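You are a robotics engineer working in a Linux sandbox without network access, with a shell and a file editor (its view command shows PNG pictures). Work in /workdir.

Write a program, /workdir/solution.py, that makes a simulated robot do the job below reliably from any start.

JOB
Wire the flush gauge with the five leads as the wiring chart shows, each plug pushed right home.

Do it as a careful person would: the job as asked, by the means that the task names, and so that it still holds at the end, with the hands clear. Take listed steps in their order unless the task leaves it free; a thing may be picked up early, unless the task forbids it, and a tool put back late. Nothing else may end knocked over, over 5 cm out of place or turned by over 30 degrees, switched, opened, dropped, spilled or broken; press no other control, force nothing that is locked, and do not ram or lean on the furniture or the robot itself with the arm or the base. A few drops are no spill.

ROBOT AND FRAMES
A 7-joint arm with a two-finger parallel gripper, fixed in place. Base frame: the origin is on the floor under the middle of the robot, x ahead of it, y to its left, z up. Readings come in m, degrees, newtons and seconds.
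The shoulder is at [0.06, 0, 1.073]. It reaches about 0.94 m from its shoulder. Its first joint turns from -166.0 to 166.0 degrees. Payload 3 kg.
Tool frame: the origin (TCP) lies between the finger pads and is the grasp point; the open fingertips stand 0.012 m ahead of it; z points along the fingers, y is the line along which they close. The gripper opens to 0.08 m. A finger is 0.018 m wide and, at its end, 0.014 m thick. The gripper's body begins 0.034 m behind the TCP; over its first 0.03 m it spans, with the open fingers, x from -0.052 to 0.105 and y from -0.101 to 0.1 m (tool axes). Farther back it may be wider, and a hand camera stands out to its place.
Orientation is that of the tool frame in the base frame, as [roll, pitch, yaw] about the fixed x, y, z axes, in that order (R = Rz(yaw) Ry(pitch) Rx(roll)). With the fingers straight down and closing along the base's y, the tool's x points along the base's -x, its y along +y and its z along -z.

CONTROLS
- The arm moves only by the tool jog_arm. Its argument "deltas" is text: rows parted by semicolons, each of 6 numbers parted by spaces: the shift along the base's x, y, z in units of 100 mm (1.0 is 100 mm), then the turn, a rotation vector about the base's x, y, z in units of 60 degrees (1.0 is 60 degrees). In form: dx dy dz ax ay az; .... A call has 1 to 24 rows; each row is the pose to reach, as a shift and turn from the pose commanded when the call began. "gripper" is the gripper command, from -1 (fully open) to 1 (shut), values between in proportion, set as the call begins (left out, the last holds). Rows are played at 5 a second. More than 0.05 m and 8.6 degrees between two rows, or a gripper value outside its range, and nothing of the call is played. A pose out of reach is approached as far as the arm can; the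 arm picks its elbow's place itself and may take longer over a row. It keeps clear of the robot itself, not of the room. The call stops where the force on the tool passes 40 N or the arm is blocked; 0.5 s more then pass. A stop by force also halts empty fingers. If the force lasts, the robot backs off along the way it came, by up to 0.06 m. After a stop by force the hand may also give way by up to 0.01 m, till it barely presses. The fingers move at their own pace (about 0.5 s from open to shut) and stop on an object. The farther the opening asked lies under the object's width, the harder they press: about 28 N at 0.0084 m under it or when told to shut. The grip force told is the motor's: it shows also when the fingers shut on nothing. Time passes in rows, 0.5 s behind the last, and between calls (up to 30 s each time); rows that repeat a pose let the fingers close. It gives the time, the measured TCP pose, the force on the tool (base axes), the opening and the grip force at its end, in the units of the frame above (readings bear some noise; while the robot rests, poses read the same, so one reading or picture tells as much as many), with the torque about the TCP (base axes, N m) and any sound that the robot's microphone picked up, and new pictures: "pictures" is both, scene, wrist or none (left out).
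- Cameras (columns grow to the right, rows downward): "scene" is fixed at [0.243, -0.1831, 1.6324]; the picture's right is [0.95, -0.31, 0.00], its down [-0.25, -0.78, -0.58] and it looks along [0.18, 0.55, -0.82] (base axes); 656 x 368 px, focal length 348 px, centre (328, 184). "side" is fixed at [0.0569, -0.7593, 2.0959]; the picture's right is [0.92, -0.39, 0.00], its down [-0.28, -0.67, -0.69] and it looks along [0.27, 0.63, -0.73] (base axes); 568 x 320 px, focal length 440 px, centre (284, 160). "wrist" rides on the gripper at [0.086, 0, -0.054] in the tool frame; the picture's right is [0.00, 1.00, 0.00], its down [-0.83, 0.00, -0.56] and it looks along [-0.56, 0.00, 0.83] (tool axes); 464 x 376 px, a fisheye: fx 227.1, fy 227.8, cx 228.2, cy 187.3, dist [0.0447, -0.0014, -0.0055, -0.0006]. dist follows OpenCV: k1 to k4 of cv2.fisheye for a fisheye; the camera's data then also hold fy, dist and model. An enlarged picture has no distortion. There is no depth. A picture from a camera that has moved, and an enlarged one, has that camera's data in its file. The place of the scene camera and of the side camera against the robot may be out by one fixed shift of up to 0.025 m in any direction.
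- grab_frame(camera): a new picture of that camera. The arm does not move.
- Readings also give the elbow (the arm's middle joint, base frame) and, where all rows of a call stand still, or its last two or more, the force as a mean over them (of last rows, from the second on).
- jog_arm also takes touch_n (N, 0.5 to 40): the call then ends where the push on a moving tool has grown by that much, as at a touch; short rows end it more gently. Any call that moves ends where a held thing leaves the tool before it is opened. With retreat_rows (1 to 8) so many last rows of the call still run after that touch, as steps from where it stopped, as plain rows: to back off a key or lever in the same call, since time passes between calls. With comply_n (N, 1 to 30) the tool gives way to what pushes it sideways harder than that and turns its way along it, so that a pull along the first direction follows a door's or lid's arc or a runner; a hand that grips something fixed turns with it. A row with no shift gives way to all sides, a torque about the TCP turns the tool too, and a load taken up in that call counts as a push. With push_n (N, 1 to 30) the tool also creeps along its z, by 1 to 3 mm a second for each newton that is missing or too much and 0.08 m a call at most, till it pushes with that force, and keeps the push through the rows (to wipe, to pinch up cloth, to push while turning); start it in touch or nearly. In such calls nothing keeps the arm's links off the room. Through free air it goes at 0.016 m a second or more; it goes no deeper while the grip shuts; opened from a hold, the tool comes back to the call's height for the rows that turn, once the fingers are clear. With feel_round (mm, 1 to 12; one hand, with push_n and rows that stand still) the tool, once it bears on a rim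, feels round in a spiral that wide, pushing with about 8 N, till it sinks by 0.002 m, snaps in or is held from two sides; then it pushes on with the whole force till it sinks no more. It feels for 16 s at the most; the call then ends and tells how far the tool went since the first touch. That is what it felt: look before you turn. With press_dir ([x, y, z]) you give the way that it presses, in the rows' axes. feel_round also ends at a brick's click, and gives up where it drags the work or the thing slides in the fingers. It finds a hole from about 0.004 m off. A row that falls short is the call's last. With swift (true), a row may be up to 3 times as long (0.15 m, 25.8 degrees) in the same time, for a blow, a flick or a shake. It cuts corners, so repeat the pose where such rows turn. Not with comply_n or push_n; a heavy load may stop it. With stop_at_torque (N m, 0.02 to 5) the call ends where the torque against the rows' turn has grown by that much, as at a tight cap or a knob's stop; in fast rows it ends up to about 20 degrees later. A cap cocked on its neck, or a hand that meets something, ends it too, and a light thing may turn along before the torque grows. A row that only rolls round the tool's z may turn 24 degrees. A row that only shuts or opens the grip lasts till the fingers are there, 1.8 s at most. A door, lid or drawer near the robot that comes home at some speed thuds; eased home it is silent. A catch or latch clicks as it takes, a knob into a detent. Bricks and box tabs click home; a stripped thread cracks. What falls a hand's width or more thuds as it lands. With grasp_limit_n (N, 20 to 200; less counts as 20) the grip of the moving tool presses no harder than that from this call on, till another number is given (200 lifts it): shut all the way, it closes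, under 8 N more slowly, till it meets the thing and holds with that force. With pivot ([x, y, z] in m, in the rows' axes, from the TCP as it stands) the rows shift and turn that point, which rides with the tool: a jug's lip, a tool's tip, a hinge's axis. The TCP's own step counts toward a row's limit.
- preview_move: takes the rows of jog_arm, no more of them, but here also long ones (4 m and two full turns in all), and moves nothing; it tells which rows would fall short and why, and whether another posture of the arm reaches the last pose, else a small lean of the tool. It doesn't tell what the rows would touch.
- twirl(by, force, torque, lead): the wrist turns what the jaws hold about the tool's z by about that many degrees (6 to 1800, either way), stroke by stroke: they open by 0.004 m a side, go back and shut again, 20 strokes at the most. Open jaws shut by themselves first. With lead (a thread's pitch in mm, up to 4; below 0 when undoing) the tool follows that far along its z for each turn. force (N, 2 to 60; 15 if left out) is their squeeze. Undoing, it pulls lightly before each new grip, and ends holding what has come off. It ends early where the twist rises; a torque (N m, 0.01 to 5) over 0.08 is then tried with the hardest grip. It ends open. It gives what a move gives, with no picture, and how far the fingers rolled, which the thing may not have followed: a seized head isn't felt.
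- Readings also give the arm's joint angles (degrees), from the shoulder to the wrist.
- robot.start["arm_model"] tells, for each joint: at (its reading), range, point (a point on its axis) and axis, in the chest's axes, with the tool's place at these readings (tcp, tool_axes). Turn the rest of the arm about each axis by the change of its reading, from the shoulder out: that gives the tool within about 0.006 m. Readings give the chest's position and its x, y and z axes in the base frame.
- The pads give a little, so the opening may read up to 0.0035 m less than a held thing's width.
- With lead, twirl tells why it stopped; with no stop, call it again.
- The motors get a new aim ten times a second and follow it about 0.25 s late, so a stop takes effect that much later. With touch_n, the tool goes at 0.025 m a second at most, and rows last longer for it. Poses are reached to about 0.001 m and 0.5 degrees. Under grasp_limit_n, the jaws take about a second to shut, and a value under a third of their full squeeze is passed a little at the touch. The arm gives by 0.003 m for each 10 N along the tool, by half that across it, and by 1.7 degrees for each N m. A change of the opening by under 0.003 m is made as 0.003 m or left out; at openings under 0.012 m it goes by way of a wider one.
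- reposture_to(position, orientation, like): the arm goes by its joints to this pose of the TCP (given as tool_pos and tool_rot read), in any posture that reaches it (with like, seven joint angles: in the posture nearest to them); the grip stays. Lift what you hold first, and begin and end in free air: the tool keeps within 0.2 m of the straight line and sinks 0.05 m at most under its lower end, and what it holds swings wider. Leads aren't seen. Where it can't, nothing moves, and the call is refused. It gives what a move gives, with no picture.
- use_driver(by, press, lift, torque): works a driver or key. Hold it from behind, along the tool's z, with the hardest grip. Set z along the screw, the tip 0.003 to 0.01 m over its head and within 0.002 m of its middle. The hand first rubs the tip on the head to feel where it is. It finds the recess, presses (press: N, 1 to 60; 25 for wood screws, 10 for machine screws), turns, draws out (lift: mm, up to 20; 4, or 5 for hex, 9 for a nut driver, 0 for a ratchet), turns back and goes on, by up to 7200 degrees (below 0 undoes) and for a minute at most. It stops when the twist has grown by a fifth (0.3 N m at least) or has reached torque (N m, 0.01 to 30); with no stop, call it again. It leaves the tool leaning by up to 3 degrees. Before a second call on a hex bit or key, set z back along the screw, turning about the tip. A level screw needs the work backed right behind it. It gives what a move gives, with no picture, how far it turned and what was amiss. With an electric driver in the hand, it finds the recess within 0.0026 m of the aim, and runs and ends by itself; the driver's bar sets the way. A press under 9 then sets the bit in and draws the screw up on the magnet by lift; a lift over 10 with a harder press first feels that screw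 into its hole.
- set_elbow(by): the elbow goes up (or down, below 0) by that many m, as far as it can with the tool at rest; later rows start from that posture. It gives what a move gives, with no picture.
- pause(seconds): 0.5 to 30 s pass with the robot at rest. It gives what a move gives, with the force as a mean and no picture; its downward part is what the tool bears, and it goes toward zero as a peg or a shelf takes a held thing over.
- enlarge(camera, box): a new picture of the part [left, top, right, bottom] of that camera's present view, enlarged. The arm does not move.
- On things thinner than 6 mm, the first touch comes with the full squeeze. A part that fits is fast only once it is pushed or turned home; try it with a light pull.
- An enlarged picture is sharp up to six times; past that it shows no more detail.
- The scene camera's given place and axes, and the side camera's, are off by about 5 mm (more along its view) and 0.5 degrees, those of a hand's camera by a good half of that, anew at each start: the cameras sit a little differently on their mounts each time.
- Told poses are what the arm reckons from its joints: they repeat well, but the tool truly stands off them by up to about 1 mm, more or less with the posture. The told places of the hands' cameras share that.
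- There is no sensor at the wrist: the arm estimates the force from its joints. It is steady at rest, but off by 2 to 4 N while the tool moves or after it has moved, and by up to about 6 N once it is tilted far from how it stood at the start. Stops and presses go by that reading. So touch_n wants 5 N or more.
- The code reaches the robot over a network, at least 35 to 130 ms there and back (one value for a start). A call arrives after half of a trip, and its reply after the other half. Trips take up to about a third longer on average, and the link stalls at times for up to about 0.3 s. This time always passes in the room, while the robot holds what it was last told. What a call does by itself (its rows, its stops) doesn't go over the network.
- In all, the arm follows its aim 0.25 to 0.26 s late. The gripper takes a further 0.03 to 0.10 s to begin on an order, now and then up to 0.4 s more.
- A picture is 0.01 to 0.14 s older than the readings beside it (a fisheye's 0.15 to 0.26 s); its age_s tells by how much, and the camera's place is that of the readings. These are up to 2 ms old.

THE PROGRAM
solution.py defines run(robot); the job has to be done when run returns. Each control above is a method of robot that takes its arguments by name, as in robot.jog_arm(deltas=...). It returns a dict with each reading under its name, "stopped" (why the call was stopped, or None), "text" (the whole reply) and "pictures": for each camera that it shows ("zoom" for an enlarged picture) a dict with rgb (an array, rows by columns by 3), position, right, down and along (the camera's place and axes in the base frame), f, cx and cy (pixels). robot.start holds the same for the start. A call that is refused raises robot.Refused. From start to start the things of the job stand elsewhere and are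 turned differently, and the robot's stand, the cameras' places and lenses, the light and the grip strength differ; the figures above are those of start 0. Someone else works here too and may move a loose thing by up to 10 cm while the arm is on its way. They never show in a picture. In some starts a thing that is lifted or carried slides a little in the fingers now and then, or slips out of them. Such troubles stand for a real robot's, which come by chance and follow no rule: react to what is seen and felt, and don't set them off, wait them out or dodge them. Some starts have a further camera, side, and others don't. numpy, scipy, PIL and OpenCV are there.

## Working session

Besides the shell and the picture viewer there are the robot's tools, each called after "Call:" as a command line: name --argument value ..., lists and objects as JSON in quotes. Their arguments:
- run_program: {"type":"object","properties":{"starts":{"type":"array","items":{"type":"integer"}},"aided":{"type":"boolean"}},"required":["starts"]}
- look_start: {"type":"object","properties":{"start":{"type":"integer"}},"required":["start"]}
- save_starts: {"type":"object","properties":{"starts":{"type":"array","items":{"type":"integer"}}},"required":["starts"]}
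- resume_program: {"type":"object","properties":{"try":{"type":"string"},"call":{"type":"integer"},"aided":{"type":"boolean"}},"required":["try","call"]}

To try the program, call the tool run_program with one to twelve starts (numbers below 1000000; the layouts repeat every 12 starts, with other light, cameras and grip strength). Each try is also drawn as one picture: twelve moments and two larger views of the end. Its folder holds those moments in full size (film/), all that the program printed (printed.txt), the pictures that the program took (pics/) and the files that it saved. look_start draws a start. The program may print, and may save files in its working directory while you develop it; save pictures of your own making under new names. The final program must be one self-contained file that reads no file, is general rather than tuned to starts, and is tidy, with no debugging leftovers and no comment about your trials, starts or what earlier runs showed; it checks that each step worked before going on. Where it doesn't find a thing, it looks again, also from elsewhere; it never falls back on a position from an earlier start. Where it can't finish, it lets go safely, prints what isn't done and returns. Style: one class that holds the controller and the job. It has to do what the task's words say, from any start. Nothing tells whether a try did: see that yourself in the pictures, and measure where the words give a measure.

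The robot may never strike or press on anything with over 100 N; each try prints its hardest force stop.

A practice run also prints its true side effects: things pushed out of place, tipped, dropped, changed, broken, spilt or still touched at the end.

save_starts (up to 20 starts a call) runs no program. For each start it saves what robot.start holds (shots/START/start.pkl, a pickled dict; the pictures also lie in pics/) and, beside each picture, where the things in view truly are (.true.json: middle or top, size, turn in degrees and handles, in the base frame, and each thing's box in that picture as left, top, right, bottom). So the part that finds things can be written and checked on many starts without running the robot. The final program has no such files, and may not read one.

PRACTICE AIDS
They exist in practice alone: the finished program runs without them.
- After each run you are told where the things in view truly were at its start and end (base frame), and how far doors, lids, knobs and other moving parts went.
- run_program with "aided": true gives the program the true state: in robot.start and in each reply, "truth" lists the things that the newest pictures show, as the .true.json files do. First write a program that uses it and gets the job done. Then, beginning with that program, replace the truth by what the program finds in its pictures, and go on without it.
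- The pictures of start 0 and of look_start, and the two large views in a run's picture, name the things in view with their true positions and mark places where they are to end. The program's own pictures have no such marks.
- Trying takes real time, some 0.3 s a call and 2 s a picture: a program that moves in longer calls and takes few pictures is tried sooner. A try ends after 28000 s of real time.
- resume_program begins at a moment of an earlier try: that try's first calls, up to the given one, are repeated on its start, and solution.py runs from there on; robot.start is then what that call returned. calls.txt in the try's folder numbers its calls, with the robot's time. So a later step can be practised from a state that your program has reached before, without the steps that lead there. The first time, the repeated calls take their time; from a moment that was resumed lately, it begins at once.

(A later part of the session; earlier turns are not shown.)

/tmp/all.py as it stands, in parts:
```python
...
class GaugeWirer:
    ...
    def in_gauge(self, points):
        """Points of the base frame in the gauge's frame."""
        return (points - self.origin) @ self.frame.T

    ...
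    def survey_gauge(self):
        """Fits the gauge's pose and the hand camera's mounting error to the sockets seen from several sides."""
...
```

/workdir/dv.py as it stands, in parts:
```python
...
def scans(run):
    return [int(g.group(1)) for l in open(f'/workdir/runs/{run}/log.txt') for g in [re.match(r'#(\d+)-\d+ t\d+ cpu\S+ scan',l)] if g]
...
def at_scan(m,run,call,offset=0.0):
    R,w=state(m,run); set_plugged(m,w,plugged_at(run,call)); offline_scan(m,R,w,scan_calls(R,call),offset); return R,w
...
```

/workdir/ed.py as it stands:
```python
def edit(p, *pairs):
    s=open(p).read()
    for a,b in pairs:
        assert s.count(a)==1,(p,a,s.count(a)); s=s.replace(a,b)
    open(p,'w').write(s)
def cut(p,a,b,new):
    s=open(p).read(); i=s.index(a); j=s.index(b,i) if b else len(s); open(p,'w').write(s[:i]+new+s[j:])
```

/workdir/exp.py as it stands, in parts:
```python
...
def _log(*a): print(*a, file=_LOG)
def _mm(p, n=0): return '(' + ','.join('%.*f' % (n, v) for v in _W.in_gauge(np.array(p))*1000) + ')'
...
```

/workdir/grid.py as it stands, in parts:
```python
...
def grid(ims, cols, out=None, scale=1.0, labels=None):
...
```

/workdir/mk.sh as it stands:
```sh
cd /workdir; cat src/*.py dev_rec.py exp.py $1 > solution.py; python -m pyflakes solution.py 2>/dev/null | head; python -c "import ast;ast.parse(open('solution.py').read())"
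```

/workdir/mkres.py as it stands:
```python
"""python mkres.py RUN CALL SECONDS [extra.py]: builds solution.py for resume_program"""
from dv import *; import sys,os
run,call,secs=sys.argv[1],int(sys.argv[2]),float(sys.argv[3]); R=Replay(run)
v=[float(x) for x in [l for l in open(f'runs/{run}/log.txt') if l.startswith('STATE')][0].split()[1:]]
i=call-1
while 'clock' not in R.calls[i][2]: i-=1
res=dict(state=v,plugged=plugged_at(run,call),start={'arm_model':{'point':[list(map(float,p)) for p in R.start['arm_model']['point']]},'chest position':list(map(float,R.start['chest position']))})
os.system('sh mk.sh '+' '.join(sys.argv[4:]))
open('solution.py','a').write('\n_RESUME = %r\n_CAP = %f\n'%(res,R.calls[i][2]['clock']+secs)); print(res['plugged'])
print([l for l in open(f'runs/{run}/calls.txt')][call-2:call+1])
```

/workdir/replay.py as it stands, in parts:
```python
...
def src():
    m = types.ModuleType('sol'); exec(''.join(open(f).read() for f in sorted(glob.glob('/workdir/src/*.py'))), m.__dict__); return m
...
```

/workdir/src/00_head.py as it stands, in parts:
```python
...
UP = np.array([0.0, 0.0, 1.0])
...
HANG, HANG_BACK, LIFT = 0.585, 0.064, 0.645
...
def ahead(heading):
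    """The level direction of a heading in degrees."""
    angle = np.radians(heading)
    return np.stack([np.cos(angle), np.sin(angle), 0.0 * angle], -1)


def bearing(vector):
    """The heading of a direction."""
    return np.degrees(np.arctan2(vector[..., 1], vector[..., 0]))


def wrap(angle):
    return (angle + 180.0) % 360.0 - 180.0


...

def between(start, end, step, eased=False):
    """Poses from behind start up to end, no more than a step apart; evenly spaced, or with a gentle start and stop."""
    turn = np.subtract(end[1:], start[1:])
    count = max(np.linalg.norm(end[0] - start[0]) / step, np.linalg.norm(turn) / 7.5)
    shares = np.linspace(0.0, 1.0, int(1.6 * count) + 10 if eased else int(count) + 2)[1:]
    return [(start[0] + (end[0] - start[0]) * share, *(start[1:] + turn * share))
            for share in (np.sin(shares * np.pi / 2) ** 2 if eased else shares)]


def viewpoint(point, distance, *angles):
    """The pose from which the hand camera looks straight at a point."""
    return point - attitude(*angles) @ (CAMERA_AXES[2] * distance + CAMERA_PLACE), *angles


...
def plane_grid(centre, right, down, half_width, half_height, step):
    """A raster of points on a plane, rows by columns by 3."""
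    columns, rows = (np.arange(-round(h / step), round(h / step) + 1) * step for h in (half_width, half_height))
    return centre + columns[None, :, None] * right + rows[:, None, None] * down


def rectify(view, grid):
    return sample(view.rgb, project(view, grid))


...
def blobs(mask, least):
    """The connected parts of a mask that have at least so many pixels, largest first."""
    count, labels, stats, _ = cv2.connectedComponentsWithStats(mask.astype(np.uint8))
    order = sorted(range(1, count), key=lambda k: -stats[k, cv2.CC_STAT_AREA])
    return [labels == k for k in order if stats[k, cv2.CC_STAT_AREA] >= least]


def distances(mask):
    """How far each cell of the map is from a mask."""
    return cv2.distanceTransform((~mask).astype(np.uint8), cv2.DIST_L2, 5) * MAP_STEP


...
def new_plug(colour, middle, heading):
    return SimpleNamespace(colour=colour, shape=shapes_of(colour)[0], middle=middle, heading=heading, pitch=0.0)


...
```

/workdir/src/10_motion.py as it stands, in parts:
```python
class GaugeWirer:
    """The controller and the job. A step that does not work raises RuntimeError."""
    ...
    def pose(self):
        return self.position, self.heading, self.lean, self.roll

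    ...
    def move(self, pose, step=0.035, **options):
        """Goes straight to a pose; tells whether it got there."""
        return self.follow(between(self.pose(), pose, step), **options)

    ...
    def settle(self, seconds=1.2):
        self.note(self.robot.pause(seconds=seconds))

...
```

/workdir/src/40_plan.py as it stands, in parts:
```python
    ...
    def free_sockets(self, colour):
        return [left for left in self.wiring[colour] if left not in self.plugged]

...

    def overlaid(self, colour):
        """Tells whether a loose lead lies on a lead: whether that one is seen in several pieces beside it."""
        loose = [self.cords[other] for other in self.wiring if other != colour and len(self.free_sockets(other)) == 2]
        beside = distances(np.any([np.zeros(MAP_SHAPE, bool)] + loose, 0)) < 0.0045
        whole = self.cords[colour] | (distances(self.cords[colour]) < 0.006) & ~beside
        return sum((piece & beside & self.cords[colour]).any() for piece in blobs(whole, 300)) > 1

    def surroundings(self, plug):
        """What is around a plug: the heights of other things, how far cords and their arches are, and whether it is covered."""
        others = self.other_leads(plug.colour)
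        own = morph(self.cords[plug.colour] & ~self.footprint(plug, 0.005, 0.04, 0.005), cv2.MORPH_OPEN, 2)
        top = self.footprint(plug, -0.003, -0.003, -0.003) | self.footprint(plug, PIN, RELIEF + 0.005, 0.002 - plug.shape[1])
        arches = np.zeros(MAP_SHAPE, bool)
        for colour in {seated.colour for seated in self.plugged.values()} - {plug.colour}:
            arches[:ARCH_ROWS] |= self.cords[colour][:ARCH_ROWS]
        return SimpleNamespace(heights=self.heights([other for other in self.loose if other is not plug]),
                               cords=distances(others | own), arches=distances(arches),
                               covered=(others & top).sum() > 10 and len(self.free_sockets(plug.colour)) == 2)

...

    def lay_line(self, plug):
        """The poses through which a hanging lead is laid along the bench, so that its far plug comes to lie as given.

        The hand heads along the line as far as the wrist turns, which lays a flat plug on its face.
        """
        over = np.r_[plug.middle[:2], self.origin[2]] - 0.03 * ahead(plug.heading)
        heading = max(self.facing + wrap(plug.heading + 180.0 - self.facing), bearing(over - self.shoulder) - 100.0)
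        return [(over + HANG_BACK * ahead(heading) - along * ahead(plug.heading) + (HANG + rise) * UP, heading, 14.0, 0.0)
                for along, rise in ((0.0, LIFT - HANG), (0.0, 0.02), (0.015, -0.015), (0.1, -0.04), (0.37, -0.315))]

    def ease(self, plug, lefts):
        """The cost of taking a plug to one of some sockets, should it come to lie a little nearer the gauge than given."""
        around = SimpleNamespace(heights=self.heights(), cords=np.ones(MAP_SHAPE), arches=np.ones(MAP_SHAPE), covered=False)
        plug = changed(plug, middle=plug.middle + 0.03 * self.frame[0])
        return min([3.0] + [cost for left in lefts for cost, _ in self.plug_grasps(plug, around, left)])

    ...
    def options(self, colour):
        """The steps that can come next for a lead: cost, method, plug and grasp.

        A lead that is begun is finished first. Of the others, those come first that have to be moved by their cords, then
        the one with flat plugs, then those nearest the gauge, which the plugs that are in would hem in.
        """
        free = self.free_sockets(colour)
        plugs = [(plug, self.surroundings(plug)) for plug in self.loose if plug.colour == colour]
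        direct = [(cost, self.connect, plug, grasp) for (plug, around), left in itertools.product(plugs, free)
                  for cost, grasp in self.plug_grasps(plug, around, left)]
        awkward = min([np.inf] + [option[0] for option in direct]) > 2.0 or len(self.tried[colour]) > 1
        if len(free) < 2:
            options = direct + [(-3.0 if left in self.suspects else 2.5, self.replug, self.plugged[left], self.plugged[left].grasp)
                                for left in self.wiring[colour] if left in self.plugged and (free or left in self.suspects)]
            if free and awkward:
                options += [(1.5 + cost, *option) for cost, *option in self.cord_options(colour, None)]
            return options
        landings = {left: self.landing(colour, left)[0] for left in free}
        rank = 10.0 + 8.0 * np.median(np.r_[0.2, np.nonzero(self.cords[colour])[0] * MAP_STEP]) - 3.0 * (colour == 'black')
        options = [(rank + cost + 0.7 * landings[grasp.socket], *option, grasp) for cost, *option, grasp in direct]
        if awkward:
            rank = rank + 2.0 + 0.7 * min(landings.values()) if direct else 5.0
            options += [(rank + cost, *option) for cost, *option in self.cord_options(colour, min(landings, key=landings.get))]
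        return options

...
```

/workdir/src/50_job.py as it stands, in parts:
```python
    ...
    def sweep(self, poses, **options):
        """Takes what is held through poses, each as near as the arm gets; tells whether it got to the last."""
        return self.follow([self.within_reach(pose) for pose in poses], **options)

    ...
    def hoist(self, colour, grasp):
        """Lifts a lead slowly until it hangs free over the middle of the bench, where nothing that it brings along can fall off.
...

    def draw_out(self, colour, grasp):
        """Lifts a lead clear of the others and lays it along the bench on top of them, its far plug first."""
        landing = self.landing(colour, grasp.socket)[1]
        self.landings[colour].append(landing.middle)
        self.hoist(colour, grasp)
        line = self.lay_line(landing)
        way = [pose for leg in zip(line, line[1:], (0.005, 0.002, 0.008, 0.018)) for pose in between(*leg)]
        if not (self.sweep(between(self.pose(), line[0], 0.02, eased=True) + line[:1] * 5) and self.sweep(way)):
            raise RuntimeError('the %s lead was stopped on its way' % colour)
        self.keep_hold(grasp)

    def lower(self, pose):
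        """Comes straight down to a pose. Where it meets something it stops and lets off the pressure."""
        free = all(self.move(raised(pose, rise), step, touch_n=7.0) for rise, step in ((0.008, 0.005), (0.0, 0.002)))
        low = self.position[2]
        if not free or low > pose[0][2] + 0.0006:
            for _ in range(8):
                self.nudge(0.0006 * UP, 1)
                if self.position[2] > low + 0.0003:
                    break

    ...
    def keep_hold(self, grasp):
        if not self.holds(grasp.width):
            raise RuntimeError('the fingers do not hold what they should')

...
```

Call:
resume_program --try "031_start44" --call 74 --aided true

```text
start 44: the program ran to its end; ended at 153 s after 36 calls; force stops 0; side effects: fg red lead a is still touched; picture: runs/032_start44/film.png
truly, at the start (base frame, m): red lead middle [0.297, 0.484, 0.743]; red plug middle [0.34, 0.773, 0.747], turned -15.0 degrees; red plug middle [0.259, 0.193, 0.747], turned 169.0 degrees; yellow lead middle [0.312, 0.394, 0.744]; yellow plug middle [0.292, 0.687, 0.747], turned 0.0 degrees; yellow plug middle [0.315, 0.102, 0.747], turned -180.0 degrees; green lead middle [0.376, 0.378, 0.743]; green plug middle [0.386, 0.673, 0.747], turned -2.0 degrees; green plug middle [0.367, 0.082, 0.747], turned 178.0 degrees; blue lead middle [0.428, 0.23, 0.743]; blue plug middle [0.412, 0.525, 0.747], turned 3.0 degrees; blue plug middle [0.444, -0.065, 0.747], turned -177.0 degrees; black lead middle [0.526, 0.263, 0.743]; black plug middle [0.539, 0.558, 0.746], turned -3.0 degrees; black plug middle [0.511, -0.032, 0.746], turned 177.0 degrees
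truly, at the end (base frame, m): red lead middle [0.406, 0.19, 0.837]; red plug middle [0.394, 0.415, 1.001], turned 0.0 degrees; red plug middle [0.43, -0.073, 0.747], turned -173.0 degrees; yellow lead middle [0.363, 0.583, 0.75]; yellow plug middle [0.259, 0.828, 0.748], turned 50.0 degrees; yellow plug middle [0.293, 0.32, 0.748], turned 152.0 degrees; green lead middle [0.376, 0.378, 0.743]; green plug middle [0.386, 0.673, 0.747], turned -2.0 degrees; green plug middle [0.367, 0.082, 0.747], turned 178.0 degrees; blue lead middle [0.428, 0.23, 0.743]; blue plug middle [0.412, 0.525, 0.747], turned 3.0 degrees; blue plug middle [0.445, -0.065, 0.747], turned -177.0 degrees; black lead middle [0.526, 0.263, 0.743]; black plug middle [0.539, 0.558, 0.746], turned -3.0 degrees; black plug middle [0.511, -0.032, 0.746], turned 177.0 degrees
Not done: the red lead has 0 of its 2 plugs in.
Not done: the yellow lead has 0 of its 2 plugs in.
Not done: the green lead has 0 of its 2 plugs in.
Not done: the blue lead has 0 of its 2 plugs in.
Not done: the black lead has 0 of its 2 plugs in.
```

```bash
cd /workdir; d=$(ls -dt runs/* | head -1); echo $d; grep "^X" $d/log.txt
```

```text
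runs/032_start44
X wait (-160,-296,645) l(-146,-338,386) p(-128,-309,92)y-172 t9
X wait (-160,-296,645) l(-147,-342,386) p(-130,-319,91)y-172 t8
X wait (-160,-296,645) l(-165,-363,386) p(-172,-368,90)y-175 t3
X wait (-160,-296,645) l(-161,-356,385) p(-163,-352,89)y-174 t4
X wait (-160,-296,645) l(-169,-381,388) p(-182,-412,93)y-175 t4
X wait (-160,-296,645) l(-172,-383,388) p(-188,-416,94)y-175 t4
X  (-160,-296,623) l(-150,-346,364) p(-136,-327,68)y-172 t7
X  (-159,-295,603) l(-151,-349,343) p(-140,-338,47)y-173 t5
X  (-160,-292,594) l(-153,-349,335) p(-144,-341,38)y-173 t5
X  (-160,-287,585) l(-156,-349,326) p(-150,-347,30)y-173 t4
X  (-160,-284,578) l(-163,-371,322) p(-159,-392,28)y-176 t7
X  (-160,-274,567) l(-163,-358,314) p(-151,-340,25)y-167 t27
X  (-160,-239,558) l(-163,-346,310) p(-151,-342,24)y-168 t32
X  (-160,-202,547) l(-178,-268,294) p(-160,-313,20)y-144 t46
X  (-159,-147,495) l(-150,-269,250) p(-120,-424,16)y-165 t60
X  (-160,-85,432) l(-150,-230,198) p(-123,-416,8)y-170 t88
X  (-160,-25,370) l(-150,-195,153) p(-123,-416,7)y-170 t90
X  (-160,37,307) l(-150,-167,116) p(-123,-415,7)y-170 t90
X  (-159,74,270) l(-147,-150,97) p(-123,-413,7)y-173 t90
```

```bash
cd /workdir; python - <<'E'
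from ed import *
cut('src/00_head.py','def between(','def viewpoint','''def blend(start, end, shares):
    """The poses at some shares of the way from one pose to another."""
    return [(start[0] + (end[0] - start[0]) * share, *(start[1:] + np.subtract(end[1:], start[1:]) * share)) for share in shares]


def between(start, end, step):
    """Evenly spaced poses from behind start up to end, no more than a step apart."""
    count = max(np.linalg.norm(end[0] - start[0]) / step, np.linalg.norm(np.subtract(end[1:], start[1:])) / 7.5)
    return blend(start, end, np.linspace(0.0, 1.0, int(count) + 2)[1:])


''')
cut('src/40_plan.py','    def overlaid(','    def surroundings','''    def lies_on(self, upper, lower):
        """Tells whether a lead lies on another: whether that one is seen in several pieces beside it."""
        beside = distances(self.cords[upper]) < 0.0045
        whole = self.cords[lower] | (distances(self.cords[lower]) < 0.006) & ~beside
        return sum((piece & beside & self.cords[lower]).any() for piece in blobs(whole, 300)) > 1

    def tangle(self, plug):
        """A cost for lifting a plug's lead from under loose leads: the more, the nearer to the edge their ends would swing."""
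        (depth, left, _), cost = self.in_gauge(plug.middle), 0.0
        for other in self.loose:
            if other.colour != plug.colour and len(self.free_sockets(other.colour)) == 2 and self.lies_on(other.colour, plug.colour):
                place = self.in_gauge(other.middle)
                cost += max(-place[0] - 0.15, 0.0) * (30.0 if place[0] < depth and abs(place[1] - left) < 0.3 else 10.0)
        return cost

''')
cut('src/40_plan.py','    def lay_line(','    def ease','''    def lay_line(self, plug):
        """The poses through which a hanging lead is laid along the bench, so that its far plug comes to lie as given.

        The hand lets the tip down and goes round it on an arc, which keeps the cord just taut. It heads along the line as
        far as the wrist turns, which lays a flat plug on its face.
        """
        over = np.r_[plug.middle[:2], self.origin[2]] + 0.03 * ahead(plug.heading)
        heading = max(self.facing + wrap(plug.heading + 180.0 - self.facing), bearing(over - self.shoulder) - 100.0)
        arc = [(HANG * np.sin(angle) - HANG_BACK, HANG * np.cos(angle)) for angle in np.radians(np.arange(12.0, 60.0, 6.0))]
        return [(over + HANG_BACK * ahead(heading) - along * ahead(plug.heading) + height * UP, heading, 14.0, 0.0)
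                for along, height in [(0.0, LIFT), (0.0, HANG - 0.005), *arc, (0.43, 0.27)]]

''')
edit('src/40_plan.py',
 ("        options = [(rank + cost + 0.7 * landings[grasp.socket], *option, grasp) for cost, *option, grasp in direct]\n",
  "        tangles = {id(plug): self.tangle(plug) for plug, _ in plugs}\n        options = [(rank + cost + tangles[id(plug)] + 0.7 * landings[grasp.socket], step, plug, grasp)\n                   for cost, step, plug, grasp in direct]\n"))
cut('src/50_job.py','    def draw_out(','    def lower(','''    def glide(self, goal):
        """Takes a hanging lead to a pose in legs that start and stop gently, so that it hardly swings."""
        start, phases = self.pose(), np.linspace(0.0, 1.0, 24)[1:]
        legs = 1 + int(max(np.linalg.norm(goal[0] - start[0]) / 0.3, abs(goal[1] - start[1]) / 80.0))
        eased = phases - np.sin(2.0 * np.pi * phases) / (2.0 * np.pi)
        return all(self.sweep(blend(start, goal, (leg + eased) / legs)) for leg in range(legs))

    def draw_out(self, colour, grasp):
        """Lifts a lead clear of the others and lays it along the bench on top of them, its far plug first."""
        landing = self.landing(colour, grasp.socket)[1]
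        self.landings[colour].append(landing.middle)
        self.hoist(colour, grasp)
        line = self.lay_line(landing)
        arc = [pose for leg in zip(line[1:], line[2:]) for pose in between(*leg, 0.012)]
        if not (self.glide(line[0]) and self.sweep(between(*line[:2], 0.004) + line[1:2] * 5) and self.sweep(arc)):
            raise RuntimeError('the %s lead was stopped on its way' % colour)
        self.keep_hold(grasp)

''')
E
grep -n "eased" src/*.py
cat > x_lay.py <<'E'
def _x_tell(self, tag=''):
    r=self.robot.grab_frame(camera='scene'); T=r['truth']
    _log('X',tag,_mm(self.position),' '.join(t['name'].split()[1][0]+_mm(t['centre'])+('y%.0f t%.0f'%(t['yaw'],t['tilt']) if 'plug' in t['name'] else '') for t in T if t['name'][:3]=='red' and np.linalg.norm(t['centre']-self.position)>0.03))
def _x_work(self):
    global _W; _W = self
    self.survey_gauge()
    for k,(d,l) in enumerate(((-0.16,-0.39),(-0.2,-0.45),(-0.16,-0.1),(-0.2,-0.39),(-0.16,-0.2),(-0.16,-0.48))):
        line=self.lay_line(new_plug('red',self.place(d,l,0.007),-90.0))
        self.glide(line[0]); _x_tell(self,'aim %s %s'%(d,l))
        for i in range(2): self.settle(0.5); _x_tell(self,'wait')
        self.sweep(between(*line[:2], 0.004) + line[1:2] * 5); _x_tell(self,'down')
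        arc = [pose for leg in zip(line[1:], line[2:]) for pose in between(*leg, 0.012)]
        n=6 if k==0 else 100
        for i in range(0,len(arc),n):
            self.sweep(arc[i:i+n]); _x_tell(self)
        self.move((self.place(-0.16,self.in_gauge(self.position)[1],LIFT),*self.pose()[1:]),0.012)
GaugeWirer.work=_x_work
GaugeWirer.let_go=lambda *a,**k: None
E
python mkres.py 031_start44 74 400 x_lay.py
```

```text
src/50_job.py:44:        eased = phases - np.sin(2.0 * np.pi * phases) / (2.0 * np.pi)
src/50_job.py:45:        return all(self.sweep(blend(start, goal, (leg + eased) / legs)) for leg in range(legs))
{}
['73 122.4 s jog_arm\n', '74 125.2 s jog_arm\n', '75 125.2 s grab_frame\n']
```

Call:
resume_program --try "031_start44" --call 74 --aided true

```text
start 44: the program ran to its end; ended at 358 s after 103 calls; force stops 0; side effects: fg red lead a is still touched; picture: runs/033_start44/film.png
truly, at the start (base frame, m): red lead middle [0.297, 0.484, 0.743]; red plug middle [0.34, 0.773, 0.747], turned -15.0 degrees; red plug middle [0.259, 0.193, 0.747], turned 169.0 degrees; yellow lead middle [0.312, 0.394, 0.744]; yellow plug middle [0.292, 0.687, 0.747], turned 0.0 degrees; yellow plug middle [0.315, 0.102, 0.747], turned -180.0 degrees; green lead middle [0.376, 0.378, 0.743]; green plug middle [0.386, 0.673, 0.747], turned -2.0 degrees; green plug middle [0.367, 0.082, 0.747], turned 178.0 degrees; blue lead middle [0.428, 0.23, 0.743]; blue plug middle [0.412, 0.525, 0.747], turned 3.0 degrees; blue plug middle [0.444, -0.065, 0.747], turned -177.0 degrees; black lead middle [0.526, 0.263, 0.743]; black plug middle [0.539, 0.558, 0.746], turned -3.0 degrees; black plug middle [0.511, -0.032, 0.746], turned 177.0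 degrees
truly, at the end (base frame, m): red lead middle [0.395, 0.269, 1.116]; red plug middle [0.394, 0.325, 1.375], turned 0.0 degrees; red plug middle [0.396, 0.276, 0.82], turned -174.0 degrees; yellow lead middle [0.36, 0.588, 0.748]; yellow plug middle [0.26, 0.835, 0.748], turned 54.0 degrees; yellow plug middle [0.297, 0.318, 0.748], turned 152.0 degrees; green lead middle [0.378, 0.378, 0.743]; green plug middle [0.386, 0.673, 0.748], turned -2.0 degrees; green plug middle [0.367, 0.082, 0.748], turned 176.0 degrees; blue lead middle [0.428, 0.23, 0.743]; blue plug middle [0.413, 0.526, 0.747], turned 2.0 degrees; blue plug middle [0.444, -0.065, 0.748], turned -177.0 degrees; black lead middle [0.526, 0.263, 0.743]; black plug middle [0.539, 0.558, 0.746], turned -3.0 degrees; black plug middle [0.511, -0.032, 0.746], turned 177.0 degrees
Not done: the red lead has 0 of its 2 plugs in.
Not done: the yellow lead has 0 of its 2 plugs in.
Not done: the green lead has 0 of its 2 plugs in.
Not done: the blue lead has 0 of its 2 plugs in.
Not done: the black lead has 0 of its 2 plugs in.
```

```bash
cd /workdir; d=$(ls -dt runs/* | head -1); echo $d; grep "^X\| ! " $d/log.txt
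```

```text
runs/033_start44
X aim -0.16 -0.39 (-160,-356,645) l(-149,-403,386) p(-135,-381,91)y-172 t8
X wait (-160,-356,645) l(-167,-427,386) p(-177,-438,90)y-175 t2
X wait (-160,-356,645) l(-162,-430,387) p(-165,-447,91)y-174 t1
X down (-160,-356,580) l(-173,-438,323) p(-192,-460,28)y-176 t4
X  (-159,-289,569) l(-169,-374,315) p(-143,-388,26)y-176 t24
X  (-160,-230,553) l(-170,-313,299) p(-144,-372,22)y-160 t39
X  (-160,-173,529) l(-163,-265,277) p(-141,-364,17)y-158 t55
X  (-159,-119,501) l(-157,-226,255) p(-138,-361,16)y-165 t58
X  (-161,-69,467) l(-152,-209,231) p(-133,-386,16)y-174 t59
X  (-159,-21,428) l(-152,-172,196) p(-135,-363,8)y-174 t88
X  (-160,21,383) l(-153,-147,163) p(-135,-363,8)y-174 t90
X  (-160,56,334) l(-153,-127,127) p(-135,-363,8)y-174 t90
X  (-159,74,270) l(-153,-111,82) p(-134,-362,8)y-174 t90
X aim -0.2 -0.45 (-199,-415,644) l(-200,-479,382) p(-202,-481,85)y-174 t3
X wait (-199,-415,644) l(-200,-478,382) p(-200,-481,85)y-174 t3
X wait (-199,-415,644) l(-200,-478,382) p(-200,-481,85)y-174 t3
X down (-200,-416,580) l(-200,-494,322) p(-200,-488,27)y-174 t13
X  (-199,14,270) l(-199,-180,82) p(-197,-436,8)y179 t90
X aim -0.16 -0.1 (-159,-65,645) l(-155,-137,382) p(-149,-151,86)y-173 t1
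X wait (-160,-65,645) l(-161,-132,382) p(-162,-139,86)y-174 t2
X wait (-160,-65,645) l(-163,-123,382) p(-168,-120,85)y-175 t3
X down (-160,-67,580) l(-159,-144,322) p(-160,-137,27)y-174 t14
X  (-160,364,270) l(-160,189,81) p(-163,-63,8)y-180 t90
   ! #56 (-160.8,361.6,468.3) h90 l14 F[-0.3, 0.9, -0.9] w0.0135   OUT OF REACH
X aim -0.2 -0.39 (-191,-358,645) l(-191,-419,382) p(-192,-421,85)y-174 t2
X wait (-191,-358,645) l(-190,-421,382) p(-191,-424,85)y-174 t2
X wait (-191,-358,645) l(-190,-421,382) p(-191,-424,85)y-174 t2
X down (-191,-358,580) l(-190,-437,322) p(-191,-430,27)y-173 t13
X  (-199,74,270) l(-197,-114,80) p(-191,-369,8)y-178 t90
X aim -0.16 -0.2 (-160,-166,645) l(-161,-233,383) p(-162,-242,86)y-174 t1
X wait (-160,-166,645) l(-160,-228,382) p(-161,-230,86)y-174 t2
X wait (-160,-166,645) l(-160,-228,382) p(-161,-230,86)y-174 t2
X down (-160,-166,580) l(-159,-244,322) p(-160,-237,27)y-174 t13
X  (-160,264,270) l(-158,75,81) p(-158,-179,8)y180 t90
   ! #86 (-160.2,263.5,601.1) h90 l14 F[-0.1, 1.1, -0.1] w0.0135   OUT OF REACH
X aim -0.16 -0.48 (-160,-446,646) l(-161,-510,381) p(-161,-516,84)y-174 t1
X wait (-160,-446,646) l(-161,-508,380) p(-161,-510,84)y-174 t2
X wait (-160,-446,646) l(-161,-508,380) p(-161,-510,84)y-174 t2
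X down (-160,-446,580) l(-158,-529,320) p(-160,-519,27)y-174 t18
X  (-160,-16,270) l(-158,-206,78) p(-158,-464,8)y-180 t90
```

```bash
cd /workdir; sed -i 's/self.origin\[2\]\] + 0.03 \* ahead(plug.heading)/self.origin[2]] + 0.045 * ahead(plug.heading)/' src/40_plan.py; cat > t_b.py <<'E'
from dv import *
m=src(); ims=[]
for run in ('029_start24','029_start27','029_start31','029_start35'):
    R,w=at_scan(m,run,scans(run)[2])
    for v in sorted(w.views,key=lambda v:-w.in_gauge(v.origin)[1])[::3]:
        pass
    for l,i in ((-0.6,0),):
        for key in ('scene',):
            p=R.start['pictures'][key]; rgb=cv2.imdecode(np.frombuffer(p['rgb'],np.uint8),1) if isinstance(p['rgb'],bytes) else p['rgb']
    v=min(w.views,key=lambda v:w.in_gauge(v.origin)[1])
    g=m.plane_grid(w.place(-0.15,-0.55,0.0),-w.frame[1],-w.frame[0],0.25,0.22,0.001)
    a=np.nan_to_num(m.rectify(v,g))[...,::-1].clip(0,255).astype(np.uint8).copy(); a[:,250]=255; a[:,300]=(0,0,255); ims.append(a)
grid(ims,4,'v/a.png',0.8)
E
python t_b.py
```

```text
(no output)
```

View /workdir/v/a.png

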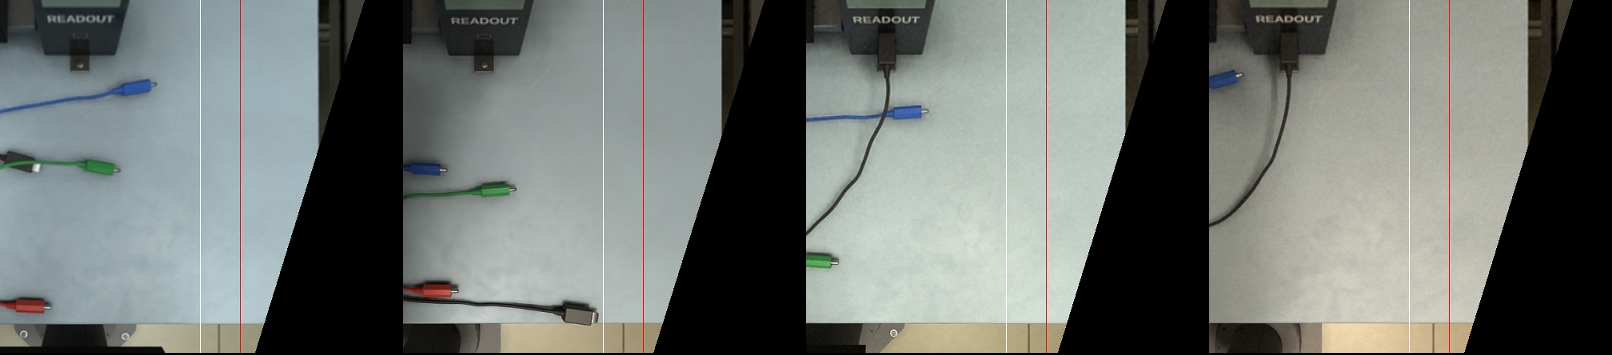

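```bash
cd /workdir; sh mk.sh; python t_plan.py 029_start32:371 029_start25:379 029_start35 029_start30:380 029_start27:240 2>&1 | cut -c1-200
```

```text
029_start32:371 4 cpu 1.3 => connect yellow <[-263.  341.   17.] h90 l0 o23 ->0.21 r0>
      land [-150. -170.] 0.5 line heading 90
029_start25:379 2 cpu 1.4 => connect red <[-250.  301.   16.] h85 l14 o23 ->0.05 r0>
      land [-190. -390.] 1.5 line heading 90
029_start35 10 cpu 4.7 => connect black <[-124. -424.   16.] h-95 l14 o28 ->-0.1 r0>
      land [-210. -540.] 0.5 line heading 90
029_start30:380 4 cpu 1.0 => connect yellow <[-291.  269.   16.] h120 l14 o23 ->0.21 r0>
      land [-130. -180.] 0.6 line heading 90
029_start27:240 6 cpu 1.5 => connect green <[-167. -412.   16.] h-85 l14 o23 ->-0.05 r0>
      land [-210. -490.] 0.0 line heading 90
```

Call:
run_program --starts '[26,29,33,34,92,39,47,36]' --aided true

```text
start 26: the program ran to its end; ended at 1147 s after 509 calls; force stops 0; side effects: none; picture: runs/034_start26/film.png
truly, at the start (base frame, m): red lead middle [0.318, 0.478, 0.743]; red plug middle [0.319, 0.773, 0.747], turned 0.0 degrees; red plug middle [0.317, 0.182, 0.747], turned 180.0 degrees; yellow lead middle [0.358, 0.279, 0.743]; yellow plug middle [0.358, 0.575, 0.747], turned 0.0 degrees; yellow plug middle [0.36, -0.017, 0.747], turned 180.0 degrees; green lead middle [0.467, 0.259, 0.743]; green plug middle [0.425, 0.552, 0.747], turned 8.0 degrees; green plug middle [0.511, -0.033, 0.747], turned -172.0 degrees; blue lead middle [0.558, 0.356, 0.743]; blue plug middle [0.574, 0.651, 0.747], turned -3.0 degrees; blue plug middle [0.543, 0.06, 0.748], turned 177.0 degrees; black lead middle [0.541, 0.183, 0.743]; black plug middle [0.499, 0.476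, 0.746], turned 8.0 degrees; black plug middle [0.581, -0.109, 0.746], turned -172.0 degrees
truly, at the end (base frame, m): red lead middle [0.447, 0.54, 0.757]; red plug middle [0.587, 0.66, 0.785], turned -90.0 degrees; red plug middle [0.587, 0.39, 0.785], turned -90.0 degrees; yellow lead middle [0.439, 0.503, 0.755]; yellow plug middle [0.587, 0.55, 0.785], turned -90.0 degrees; yellow plug middle [0.587, 0.44, 0.785], turned -90.0 degrees; green lead middle [0.441, 0.188, 0.755]; green plug middle [0.587, 0.29, 0.785], turned -90.0 degrees; green plug middle [0.587, 0.13, 0.785], turned -90.0 degrees; blue lead middle [0.449, 0.188, 0.758]; blue plug middle [0.587, 0.34, 0.785], turned -90.0 degrees; blue plug middle [0.587, 0.04, 0.785], turned -90.0 degrees; black lead middle [0.449, 0.091, 0.756]; black plug middle [0.586, 0.24, 0.785], turned -90.0 degrees; black plug middle [0.586, -0.06, 0.785], turned -90.0 degrees

start 29: the program ran to its end; ended at 1375 s after 613 calls; force stops 0; side effects: none; picture: runs/034_start29/film.png
truly, at the start (base frame, m): red lead middle [0.349, 0.278, 0.743]; red plug middle [0.337, 0.573, 0.747], turned 2.0 degrees; red plug middle [0.36, -0.018, 0.747], turned -178.0 degrees; yellow lead middle [0.395, 0.496, 0.743]; yellow plug middle [0.397, 0.791, 0.747], turned 0.0 degrees; yellow plug middle [0.395, 0.2, 0.747], turned 180.0 degrees; green lead middle [0.487, 0.195, 0.743]; green plug middle [0.563, 0.469, 0.747], turned -33.0 degrees; green plug middle [0.441, -0.095, 0.747], turned 168.0 degrees; blue lead middle [0.527, 0.294, 0.743]; blue plug middle [0.51, 0.583, 0.747], turned -12.0 degrees; blue plug middle [0.555, 0.001, 0.747], turned -175.0 degrees; black lead middle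 [0.48, 0.375, 0.743]; black plug middle [0.469, 0.67, 0.746], turned 2.0 degrees; black plug middle [0.49, 0.08, 0.747], turned -178.0 degrees
truly, at the end (base frame, m): red lead middle [0.51, 0.494, 0.752]; red plug middle [0.586, 0.661, 0.784], turned -91.0 degrees; red plug middle [0.587, 0.39, 0.785], turned -90.0 degrees; yellow lead middle [0.434, 0.494, 0.755]; yellow plug middle [0.587, 0.44, 0.785], turned -90.0 degrees; yellow plug middle [0.586, 0.55, 0.785], turned -90.0 degrees; green lead middle [0.445, 0.22, 0.759]; green plug middle [0.586, 0.29, 0.785], turned 90.0 degrees; green plug middle [0.586, 0.13, 0.784], turned -88.0 degrees; blue lead middle [0.457, 0.182, 0.755]; blue plug middle [0.587, 0.34, 0.785], turned -90.0 degrees; blue plug middle [0.587, 0.04, 0.784], turned -90.0 degrees; black lead middle [0.452, 0.076, 0.754]; black plug middle [0.586, 0.24, 0.785], turned -89.0 degrees; black plug middle [0.586, -0.059, 0.785], turned -90.0 degrees

start 33: the program ran to its end; ended at 1566 s after 743 calls; force stops 0; side effects: none; picture: runs/034_start33/film.png
truly, at the start (base frame, m): red lead middle [0.282, 0.198, 0.743]; red plug middle [0.29, 0.494, 0.747], turned -2.0 degrees; red plug middle [0.273, -0.098, 0.747], turned 178.0 degrees; yellow lead middle [0.36, 0.349, 0.743]; yellow plug middle [0.39, 0.643, 0.747], turned -6.0 degrees; yellow plug middle [0.333, 0.054, 0.747], turned 174.0 degrees; green lead middle [0.458, 0.275, 0.743]; green plug middle [0.407, 0.566, 0.747], turned 11.0 degrees; green plug middle [0.523, -0.012, 0.747], turned -166.0 degrees; blue lead middle [0.397, 0.182, 0.743]; blue plug middle [0.394, 0.478, 0.747], turned 0.0 degrees; blue plug middle [0.4, -0.114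, 0.747], turned -180.0 degrees; black lead middle [0.494, 0.093, 0.742]; black plug middle [0.488, 0.387, 0.746], turned 1.0 degrees; black plug middle [0.497, -0.201, 0.746], turned -179.0 degrees
truly, at the end (base frame, m): red lead middle [0.396, 0.435, 0.756]; red plug middle [0.536, 0.56, 0.785], turned -90.0 degrees; red plug middle [0.536, 0.29, 0.784], turned -90.0 degrees; yellow lead middle [0.389, 0.399, 0.755]; yellow plug middle [0.537, 0.45, 0.785], turned -90.0 degrees; yellow plug middle [0.537, 0.34, 0.785], turned -90.0 degrees; green lead middle [0.391, 0.131, 0.755]; green plug middle [0.537, 0.19, 0.785], turned -90.0 degrees; green plug middle [0.537, 0.03, 0.785], turned -90.0 degrees; blue lead middle [0.398, 0.091, 0.758]; blue plug middle [0.537, 0.24, 0.785], turned -90.0 degrees; blue plug middle [0.537, -0.06, 0.785], turned -90.0 degrees; black lead middle [0.403, -0.001, 0.755]; black plug middle [0.536, -0.16, 0.785], turned -90.0 degrees; black plug middle [0.536, 0.14, 0.785], turned -91.0 degrees
Trying again: what was held did not get to its place
Trying again: the arm cannot make the grasp
Trying again: the arm cannot make the grasp
Trying again: the arm cannot make the grasp
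Trying again: the arm cannot make the grasp

start 34: the program ran to its end; ended at 1060 s after 470 calls; force stops 0; side effects: none; picture: runs/034_start34/film.png
truly, at the start (base frame, m): red lead middle [0.252, 0.394, 0.743]; red plug middle [0.259, 0.69, 0.747], turned -1.0 degrees; red plug middle [0.246, 0.098, 0.747], turned 179.0 degrees; yellow lead middle [0.452, 0.502, 0.748]; yellow plug middle [0.371, 0.781, 0.747], turned -177.0 degrees; yellow plug middle [0.525, 0.225, 0.747], turned -2.0 degrees; green lead middle [0.448, 0.197, 0.743]; green plug middle [0.481, 0.484, 0.747], turned -23.0 degrees; green plug middle [0.439, -0.098, 0.747], turned 175.0 degrees; blue lead middle [0.47, 0.34, 0.743]; blue plug middle [0.525, 0.629, 0.747], turned -6.0 degrees; blue plug middle [0.43, 0.049, 0.747], turned 178.0 degrees; black lead middle [0.532, 0.408, 0.743]; black plug middle [0.537, 0.704, 0.746], turned 1.0 degrees; black plug middle [0.525, 0.113, 0.746], turned 179.0 degrees
truly, at the end (base frame, m): red lead middle [0.441, 0.511, 0.766]; red plug middle [0.537, 0.66, 0.785], turned -90.0 degrees; red plug middle [0.537, 0.39, 0.785], turned -90.0 degrees; yellow lead middle [0.386, 0.491, 0.757]; yellow plug middle [0.537, 0.55, 0.785], turned 90.0 degrees; yellow plug middle [0.537, 0.44, 0.785], turned 90.0 degrees; green lead middle [0.385, 0.2, 0.757]; green plug middle [0.537, 0.13, 0.785], turned -90.0 degrees; green plug middle [0.537, 0.29, 0.785], turned -90.0 degrees; blue lead middle [0.399, 0.188, 0.756]; blue plug middle [0.537, 0.34, 0.785], turned -90.0 degrees; blue plug middle [0.537, 0.04, 0.785], turned -90.0 degrees; black lead middle [0.401, 0.099, 0.756]; black plug middle [0.536, -0.06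, 0.785], turned -91.0 degrees; black plug middle [0.536, 0.24, 0.785], turned -90.0 degrees

start 92: the program ran to its end; ended at 1075 s after 477 calls; force stops 0; side effects: none; picture: runs/034_start92/film.png
truly, at the start (base frame, m): red lead middle [0.297, 0.484, 0.743]; red plug middle [0.34, 0.773, 0.747], turned -15.0 degrees; red plug middle [0.259, 0.193, 0.747], turned 169.0 degrees; yellow lead middle [0.312, 0.394, 0.744]; yellow plug middle [0.292, 0.687, 0.747], turned 0.0 degrees; yellow plug middle [0.315, 0.102, 0.747], turned -180.0 degrees; green lead middle [0.376, 0.378, 0.743]; green plug middle [0.386, 0.673, 0.747], turned -2.0 degrees; green plug middle [0.367, 0.082, 0.747], turned 178.0 degrees; blue lead middle [0.428, 0.23, 0.743]; blue plug middle [0.412, 0.525, 0.747], turned 3.0 degrees; blue plug middle [0.445, -0.065, 0.747], turned -177.0 degrees; black lead middle [0.526, 0.263, 0.743]; black plug middle [0.538, 0.558, 0.746], turned -3.0 degrees; black plug middle [0.511, -0.032, 0.746], turned 177.0 degrees
truly, at the end (base frame, m): red lead middle [0.433, 0.562, 0.761]; red plug middle [0.536, 0.66, 0.785], turned 90.0 degrees; red plug middle [0.536, 0.39, 0.786], turned -101.0 degrees; yellow lead middle [0.388, 0.499, 0.756]; yellow plug middle [0.537, 0.55, 0.785], turned -90.0 degrees; yellow plug middle [0.537, 0.44, 0.785], turned -90.0 degrees; green lead middle [0.393, 0.182, 0.757]; green plug middle [0.536, 0.29, 0.785], turned -90.0 degrees; green plug middle [0.537, 0.13, 0.785], turned -90.0 degrees; blue lead middle [0.406, 0.214, 0.757]; blue plug middle [0.537, 0.34, 0.785], turned -90.0 degrees; blue plug middle [0.537, 0.04, 0.785], turned -90.0 degrees; black lead middle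 [0.403, 0.095, 0.753]; black plug middle [0.536, 0.24, 0.785], turned -90.0 degrees; black plug middle [0.536, -0.06, 0.786], turned -89.0 degrees

start 39: the program ran to its end; ended at 1053 s after 474 calls; force stops 0; side effects: none; picture: runs/034_start39/film.png
truly, at the start (base frame, m): red lead middle [0.361, 0.194, 0.743]; red plug middle [0.358, 0.49, 0.747], turned 1.0 degrees; red plug middle [0.364, -0.101, 0.747], turned -180.0 degrees; yellow lead middle [0.456, 0.277, 0.743]; yellow plug middle [0.424, 0.568, 0.747], turned 6.0 degrees; yellow plug middle [0.491, -0.008, 0.747], turned -156.0 degrees; green lead middle [0.477, 0.121, 0.743]; green plug middle [0.466, 0.414, 0.748], turned -2.0 degrees; green plug middle [0.487, -0.172, 0.747], turned -175.0 degrees; blue lead middle [0.558, 0.206, 0.743]; blue plug middle [0.578, 0.501, 0.747], turned -4.0 degrees; blue plug middle [0.538, -0.09, 0.747], turned 176.0 degrees; black lead middle [0.589, 0.082, 0.743]; black plug middle [0.593, 0.377, 0.746], turned -1.0 degrees; black plug middle [0.584, -0.214, 0.746], turned 179.0 degrees
truly, at the end (base frame, m): red lead middle [0.496, 0.438, 0.758]; red plug middle [0.637, 0.56, 0.785], turned -90.0 degrees; red plug middle [0.637, 0.29, 0.785], turned -90.0 degrees; yellow lead middle [0.485, 0.39, 0.758]; yellow plug middle [0.637, 0.45, 0.785], turned 90.0 degrees; yellow plug middle [0.637, 0.34, 0.785], turned 90.0 degrees; green lead middle [0.485, 0.111, 0.757]; green plug middle [0.637, 0.03, 0.785], turned -90.0 degrees; green plug middle [0.637, 0.19, 0.785], turned -90.0 degrees; blue lead middle [0.501, 0.1, 0.756]; blue plug middle [0.637, -0.06, 0.785], turned -90.0 degrees; blue plug middle [0.637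, 0.24, 0.785], turned -90.0 degrees; black lead middle [0.504, 0.005, 0.755]; black plug middle [0.636, -0.16, 0.785], turned -90.0 degrees; black plug middle [0.636, 0.14, 0.785], turned -90.0 degrees

start 47: the program ran to its end; ended at 1006 s after 451 calls; force stops 0; side effects: none; picture: runs/034_start47/film.png
truly, at the start (base frame, m): red lead middle [0.419, 0.375, 0.743]; red plug middle [0.467, 0.665, 0.747], turned -6.0 degrees; red plug middle [0.376, 0.084, 0.747], turned 178.0 degrees; yellow lead middle [0.453, 0.46, 0.744]; yellow plug middle [0.43, 0.745, 0.747], turned -7.0 degrees; yellow plug middle [0.423, 0.179, 0.747], turned 159.0 degrees; green lead middle [0.481, 0.328, 0.743]; green plug middle [0.512, 0.622, 0.747], turned -5.0 degrees; green plug middle [0.451, 0.034, 0.747], turned 174.0 degrees; blue lead middle [0.556, 0.262, 0.744]; blue plug middle [0.463, 0.539, 0.751], turned 29.0 degrees; blue plug middle [0.622, -0.025, 0.747], turned -171.0 degrees; black lead middle [0.572, 0.153, 0.743]; black plug middle [0.618, 0.443, 0.746], turned -7.0 degrees; black plug middle [0.53, -0.136, 0.746], turned 171.0 degrees
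truly, at the end (base frame, m): red lead middle [0.498, 0.453, 0.764]; red plug middle [0.637, 0.34, 0.786], turned -90.0 degrees; red plug middle [0.637, 0.61, 0.785], turned -90.0 degrees; yellow lead middle [0.49, 0.445, 0.755]; yellow plug middle [0.637, 0.5, 0.785], turned -90.0 degrees; yellow plug middle [0.637, 0.39, 0.785], turned -90.0 degrees; green lead middle [0.493, 0.134, 0.757]; green plug middle [0.637, 0.24, 0.785], turned -90.0 degrees; green plug middle [0.637, 0.08, 0.785], turned -90.0 degrees; blue lead middle [0.5, 0.149, 0.756]; blue plug middle [0.637, 0.29, 0.785], turned -90.0 degrees; blue plug middle [0.637, -0.01, 0.785], turned -90.0 degrees; black lead middle [0.502, 0.049, 0.755]; black plug middle [0.636, -0.11, 0.785], turned -90.0 degrees; black plug middle [0.636, 0.19, 0.785], turned -90.0 degrees

start 36: the program ran to its end; ended at 1207 s after 533 calls; force stops 0; side effects: none; picture: runs/034_start36/film.png
truly, at the start (base frame, m): red lead middle [0.256, 0.347, 0.743]; red plug middle [0.266, 0.643, 0.747], turned -2.0 degrees; red plug middle [0.246, 0.052, 0.747], turned 178.0 degrees; yellow lead middle [0.323, 0.425, 0.743]; yellow plug middle [0.321, 0.721, 0.747], turned 0.0 degrees; yellow plug middle [0.328, 0.13, 0.747], turned -180.0 degrees; green lead middle [0.492, 0.25, 0.743]; green plug middle [0.536, 0.539, 0.747], turned -9.0 degrees; green plug middle [0.451, -0.038, 0.747], turned -179.0 degrees; blue lead middle [0.459, 0.245, 0.743]; blue plug middle [0.448, 0.537, 0.747], turned -3.0 degrees; blue plug middle [0.512, -0.043, 0.747], turned -176.0 degrees; black lead middle [0.489, 0.352, 0.743]; black plug middle [0.53, 0.645, 0.746], turned -7.0 degrees; black plug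 middle [0.423, 0.065, 0.746], turned 162.0 degrees
truly, at the end (base frame, m): red lead middle [0.437, 0.563, 0.761]; red plug middle [0.537, 0.71, 0.785], turned -91.0 degrees; red plug middle [0.537, 0.44, 0.784], turned -90.0 degrees; yellow lead middle [0.39, 0.548, 0.754]; yellow plug middle [0.537, 0.6, 0.785], turned -90.0 degrees; yellow plug middle [0.537, 0.49, 0.784], turned -90.0 degrees; green lead middle [0.387, 0.25, 0.754]; green plug middle [0.537, 0.18, 0.785], turned -90.0 degrees; green plug middle [0.537, 0.34, 0.785], turned -90.0 degrees; blue lead middle [0.406, 0.226, 0.758]; blue plug middle [0.537, 0.39, 0.785], turned -90.0 degrees; blue plug middle [0.537, 0.09, 0.785], turned -90.0 degrees; black lead middle [0.402, 0.154, 0.756]; black plug middle [0.536, -0.01, 0.784], turned -90.0 degrees; black plug middle [0.536, 0.29, 0.784], turned -90.0 degrees
Trying again: the fingers do not hold what they should
```

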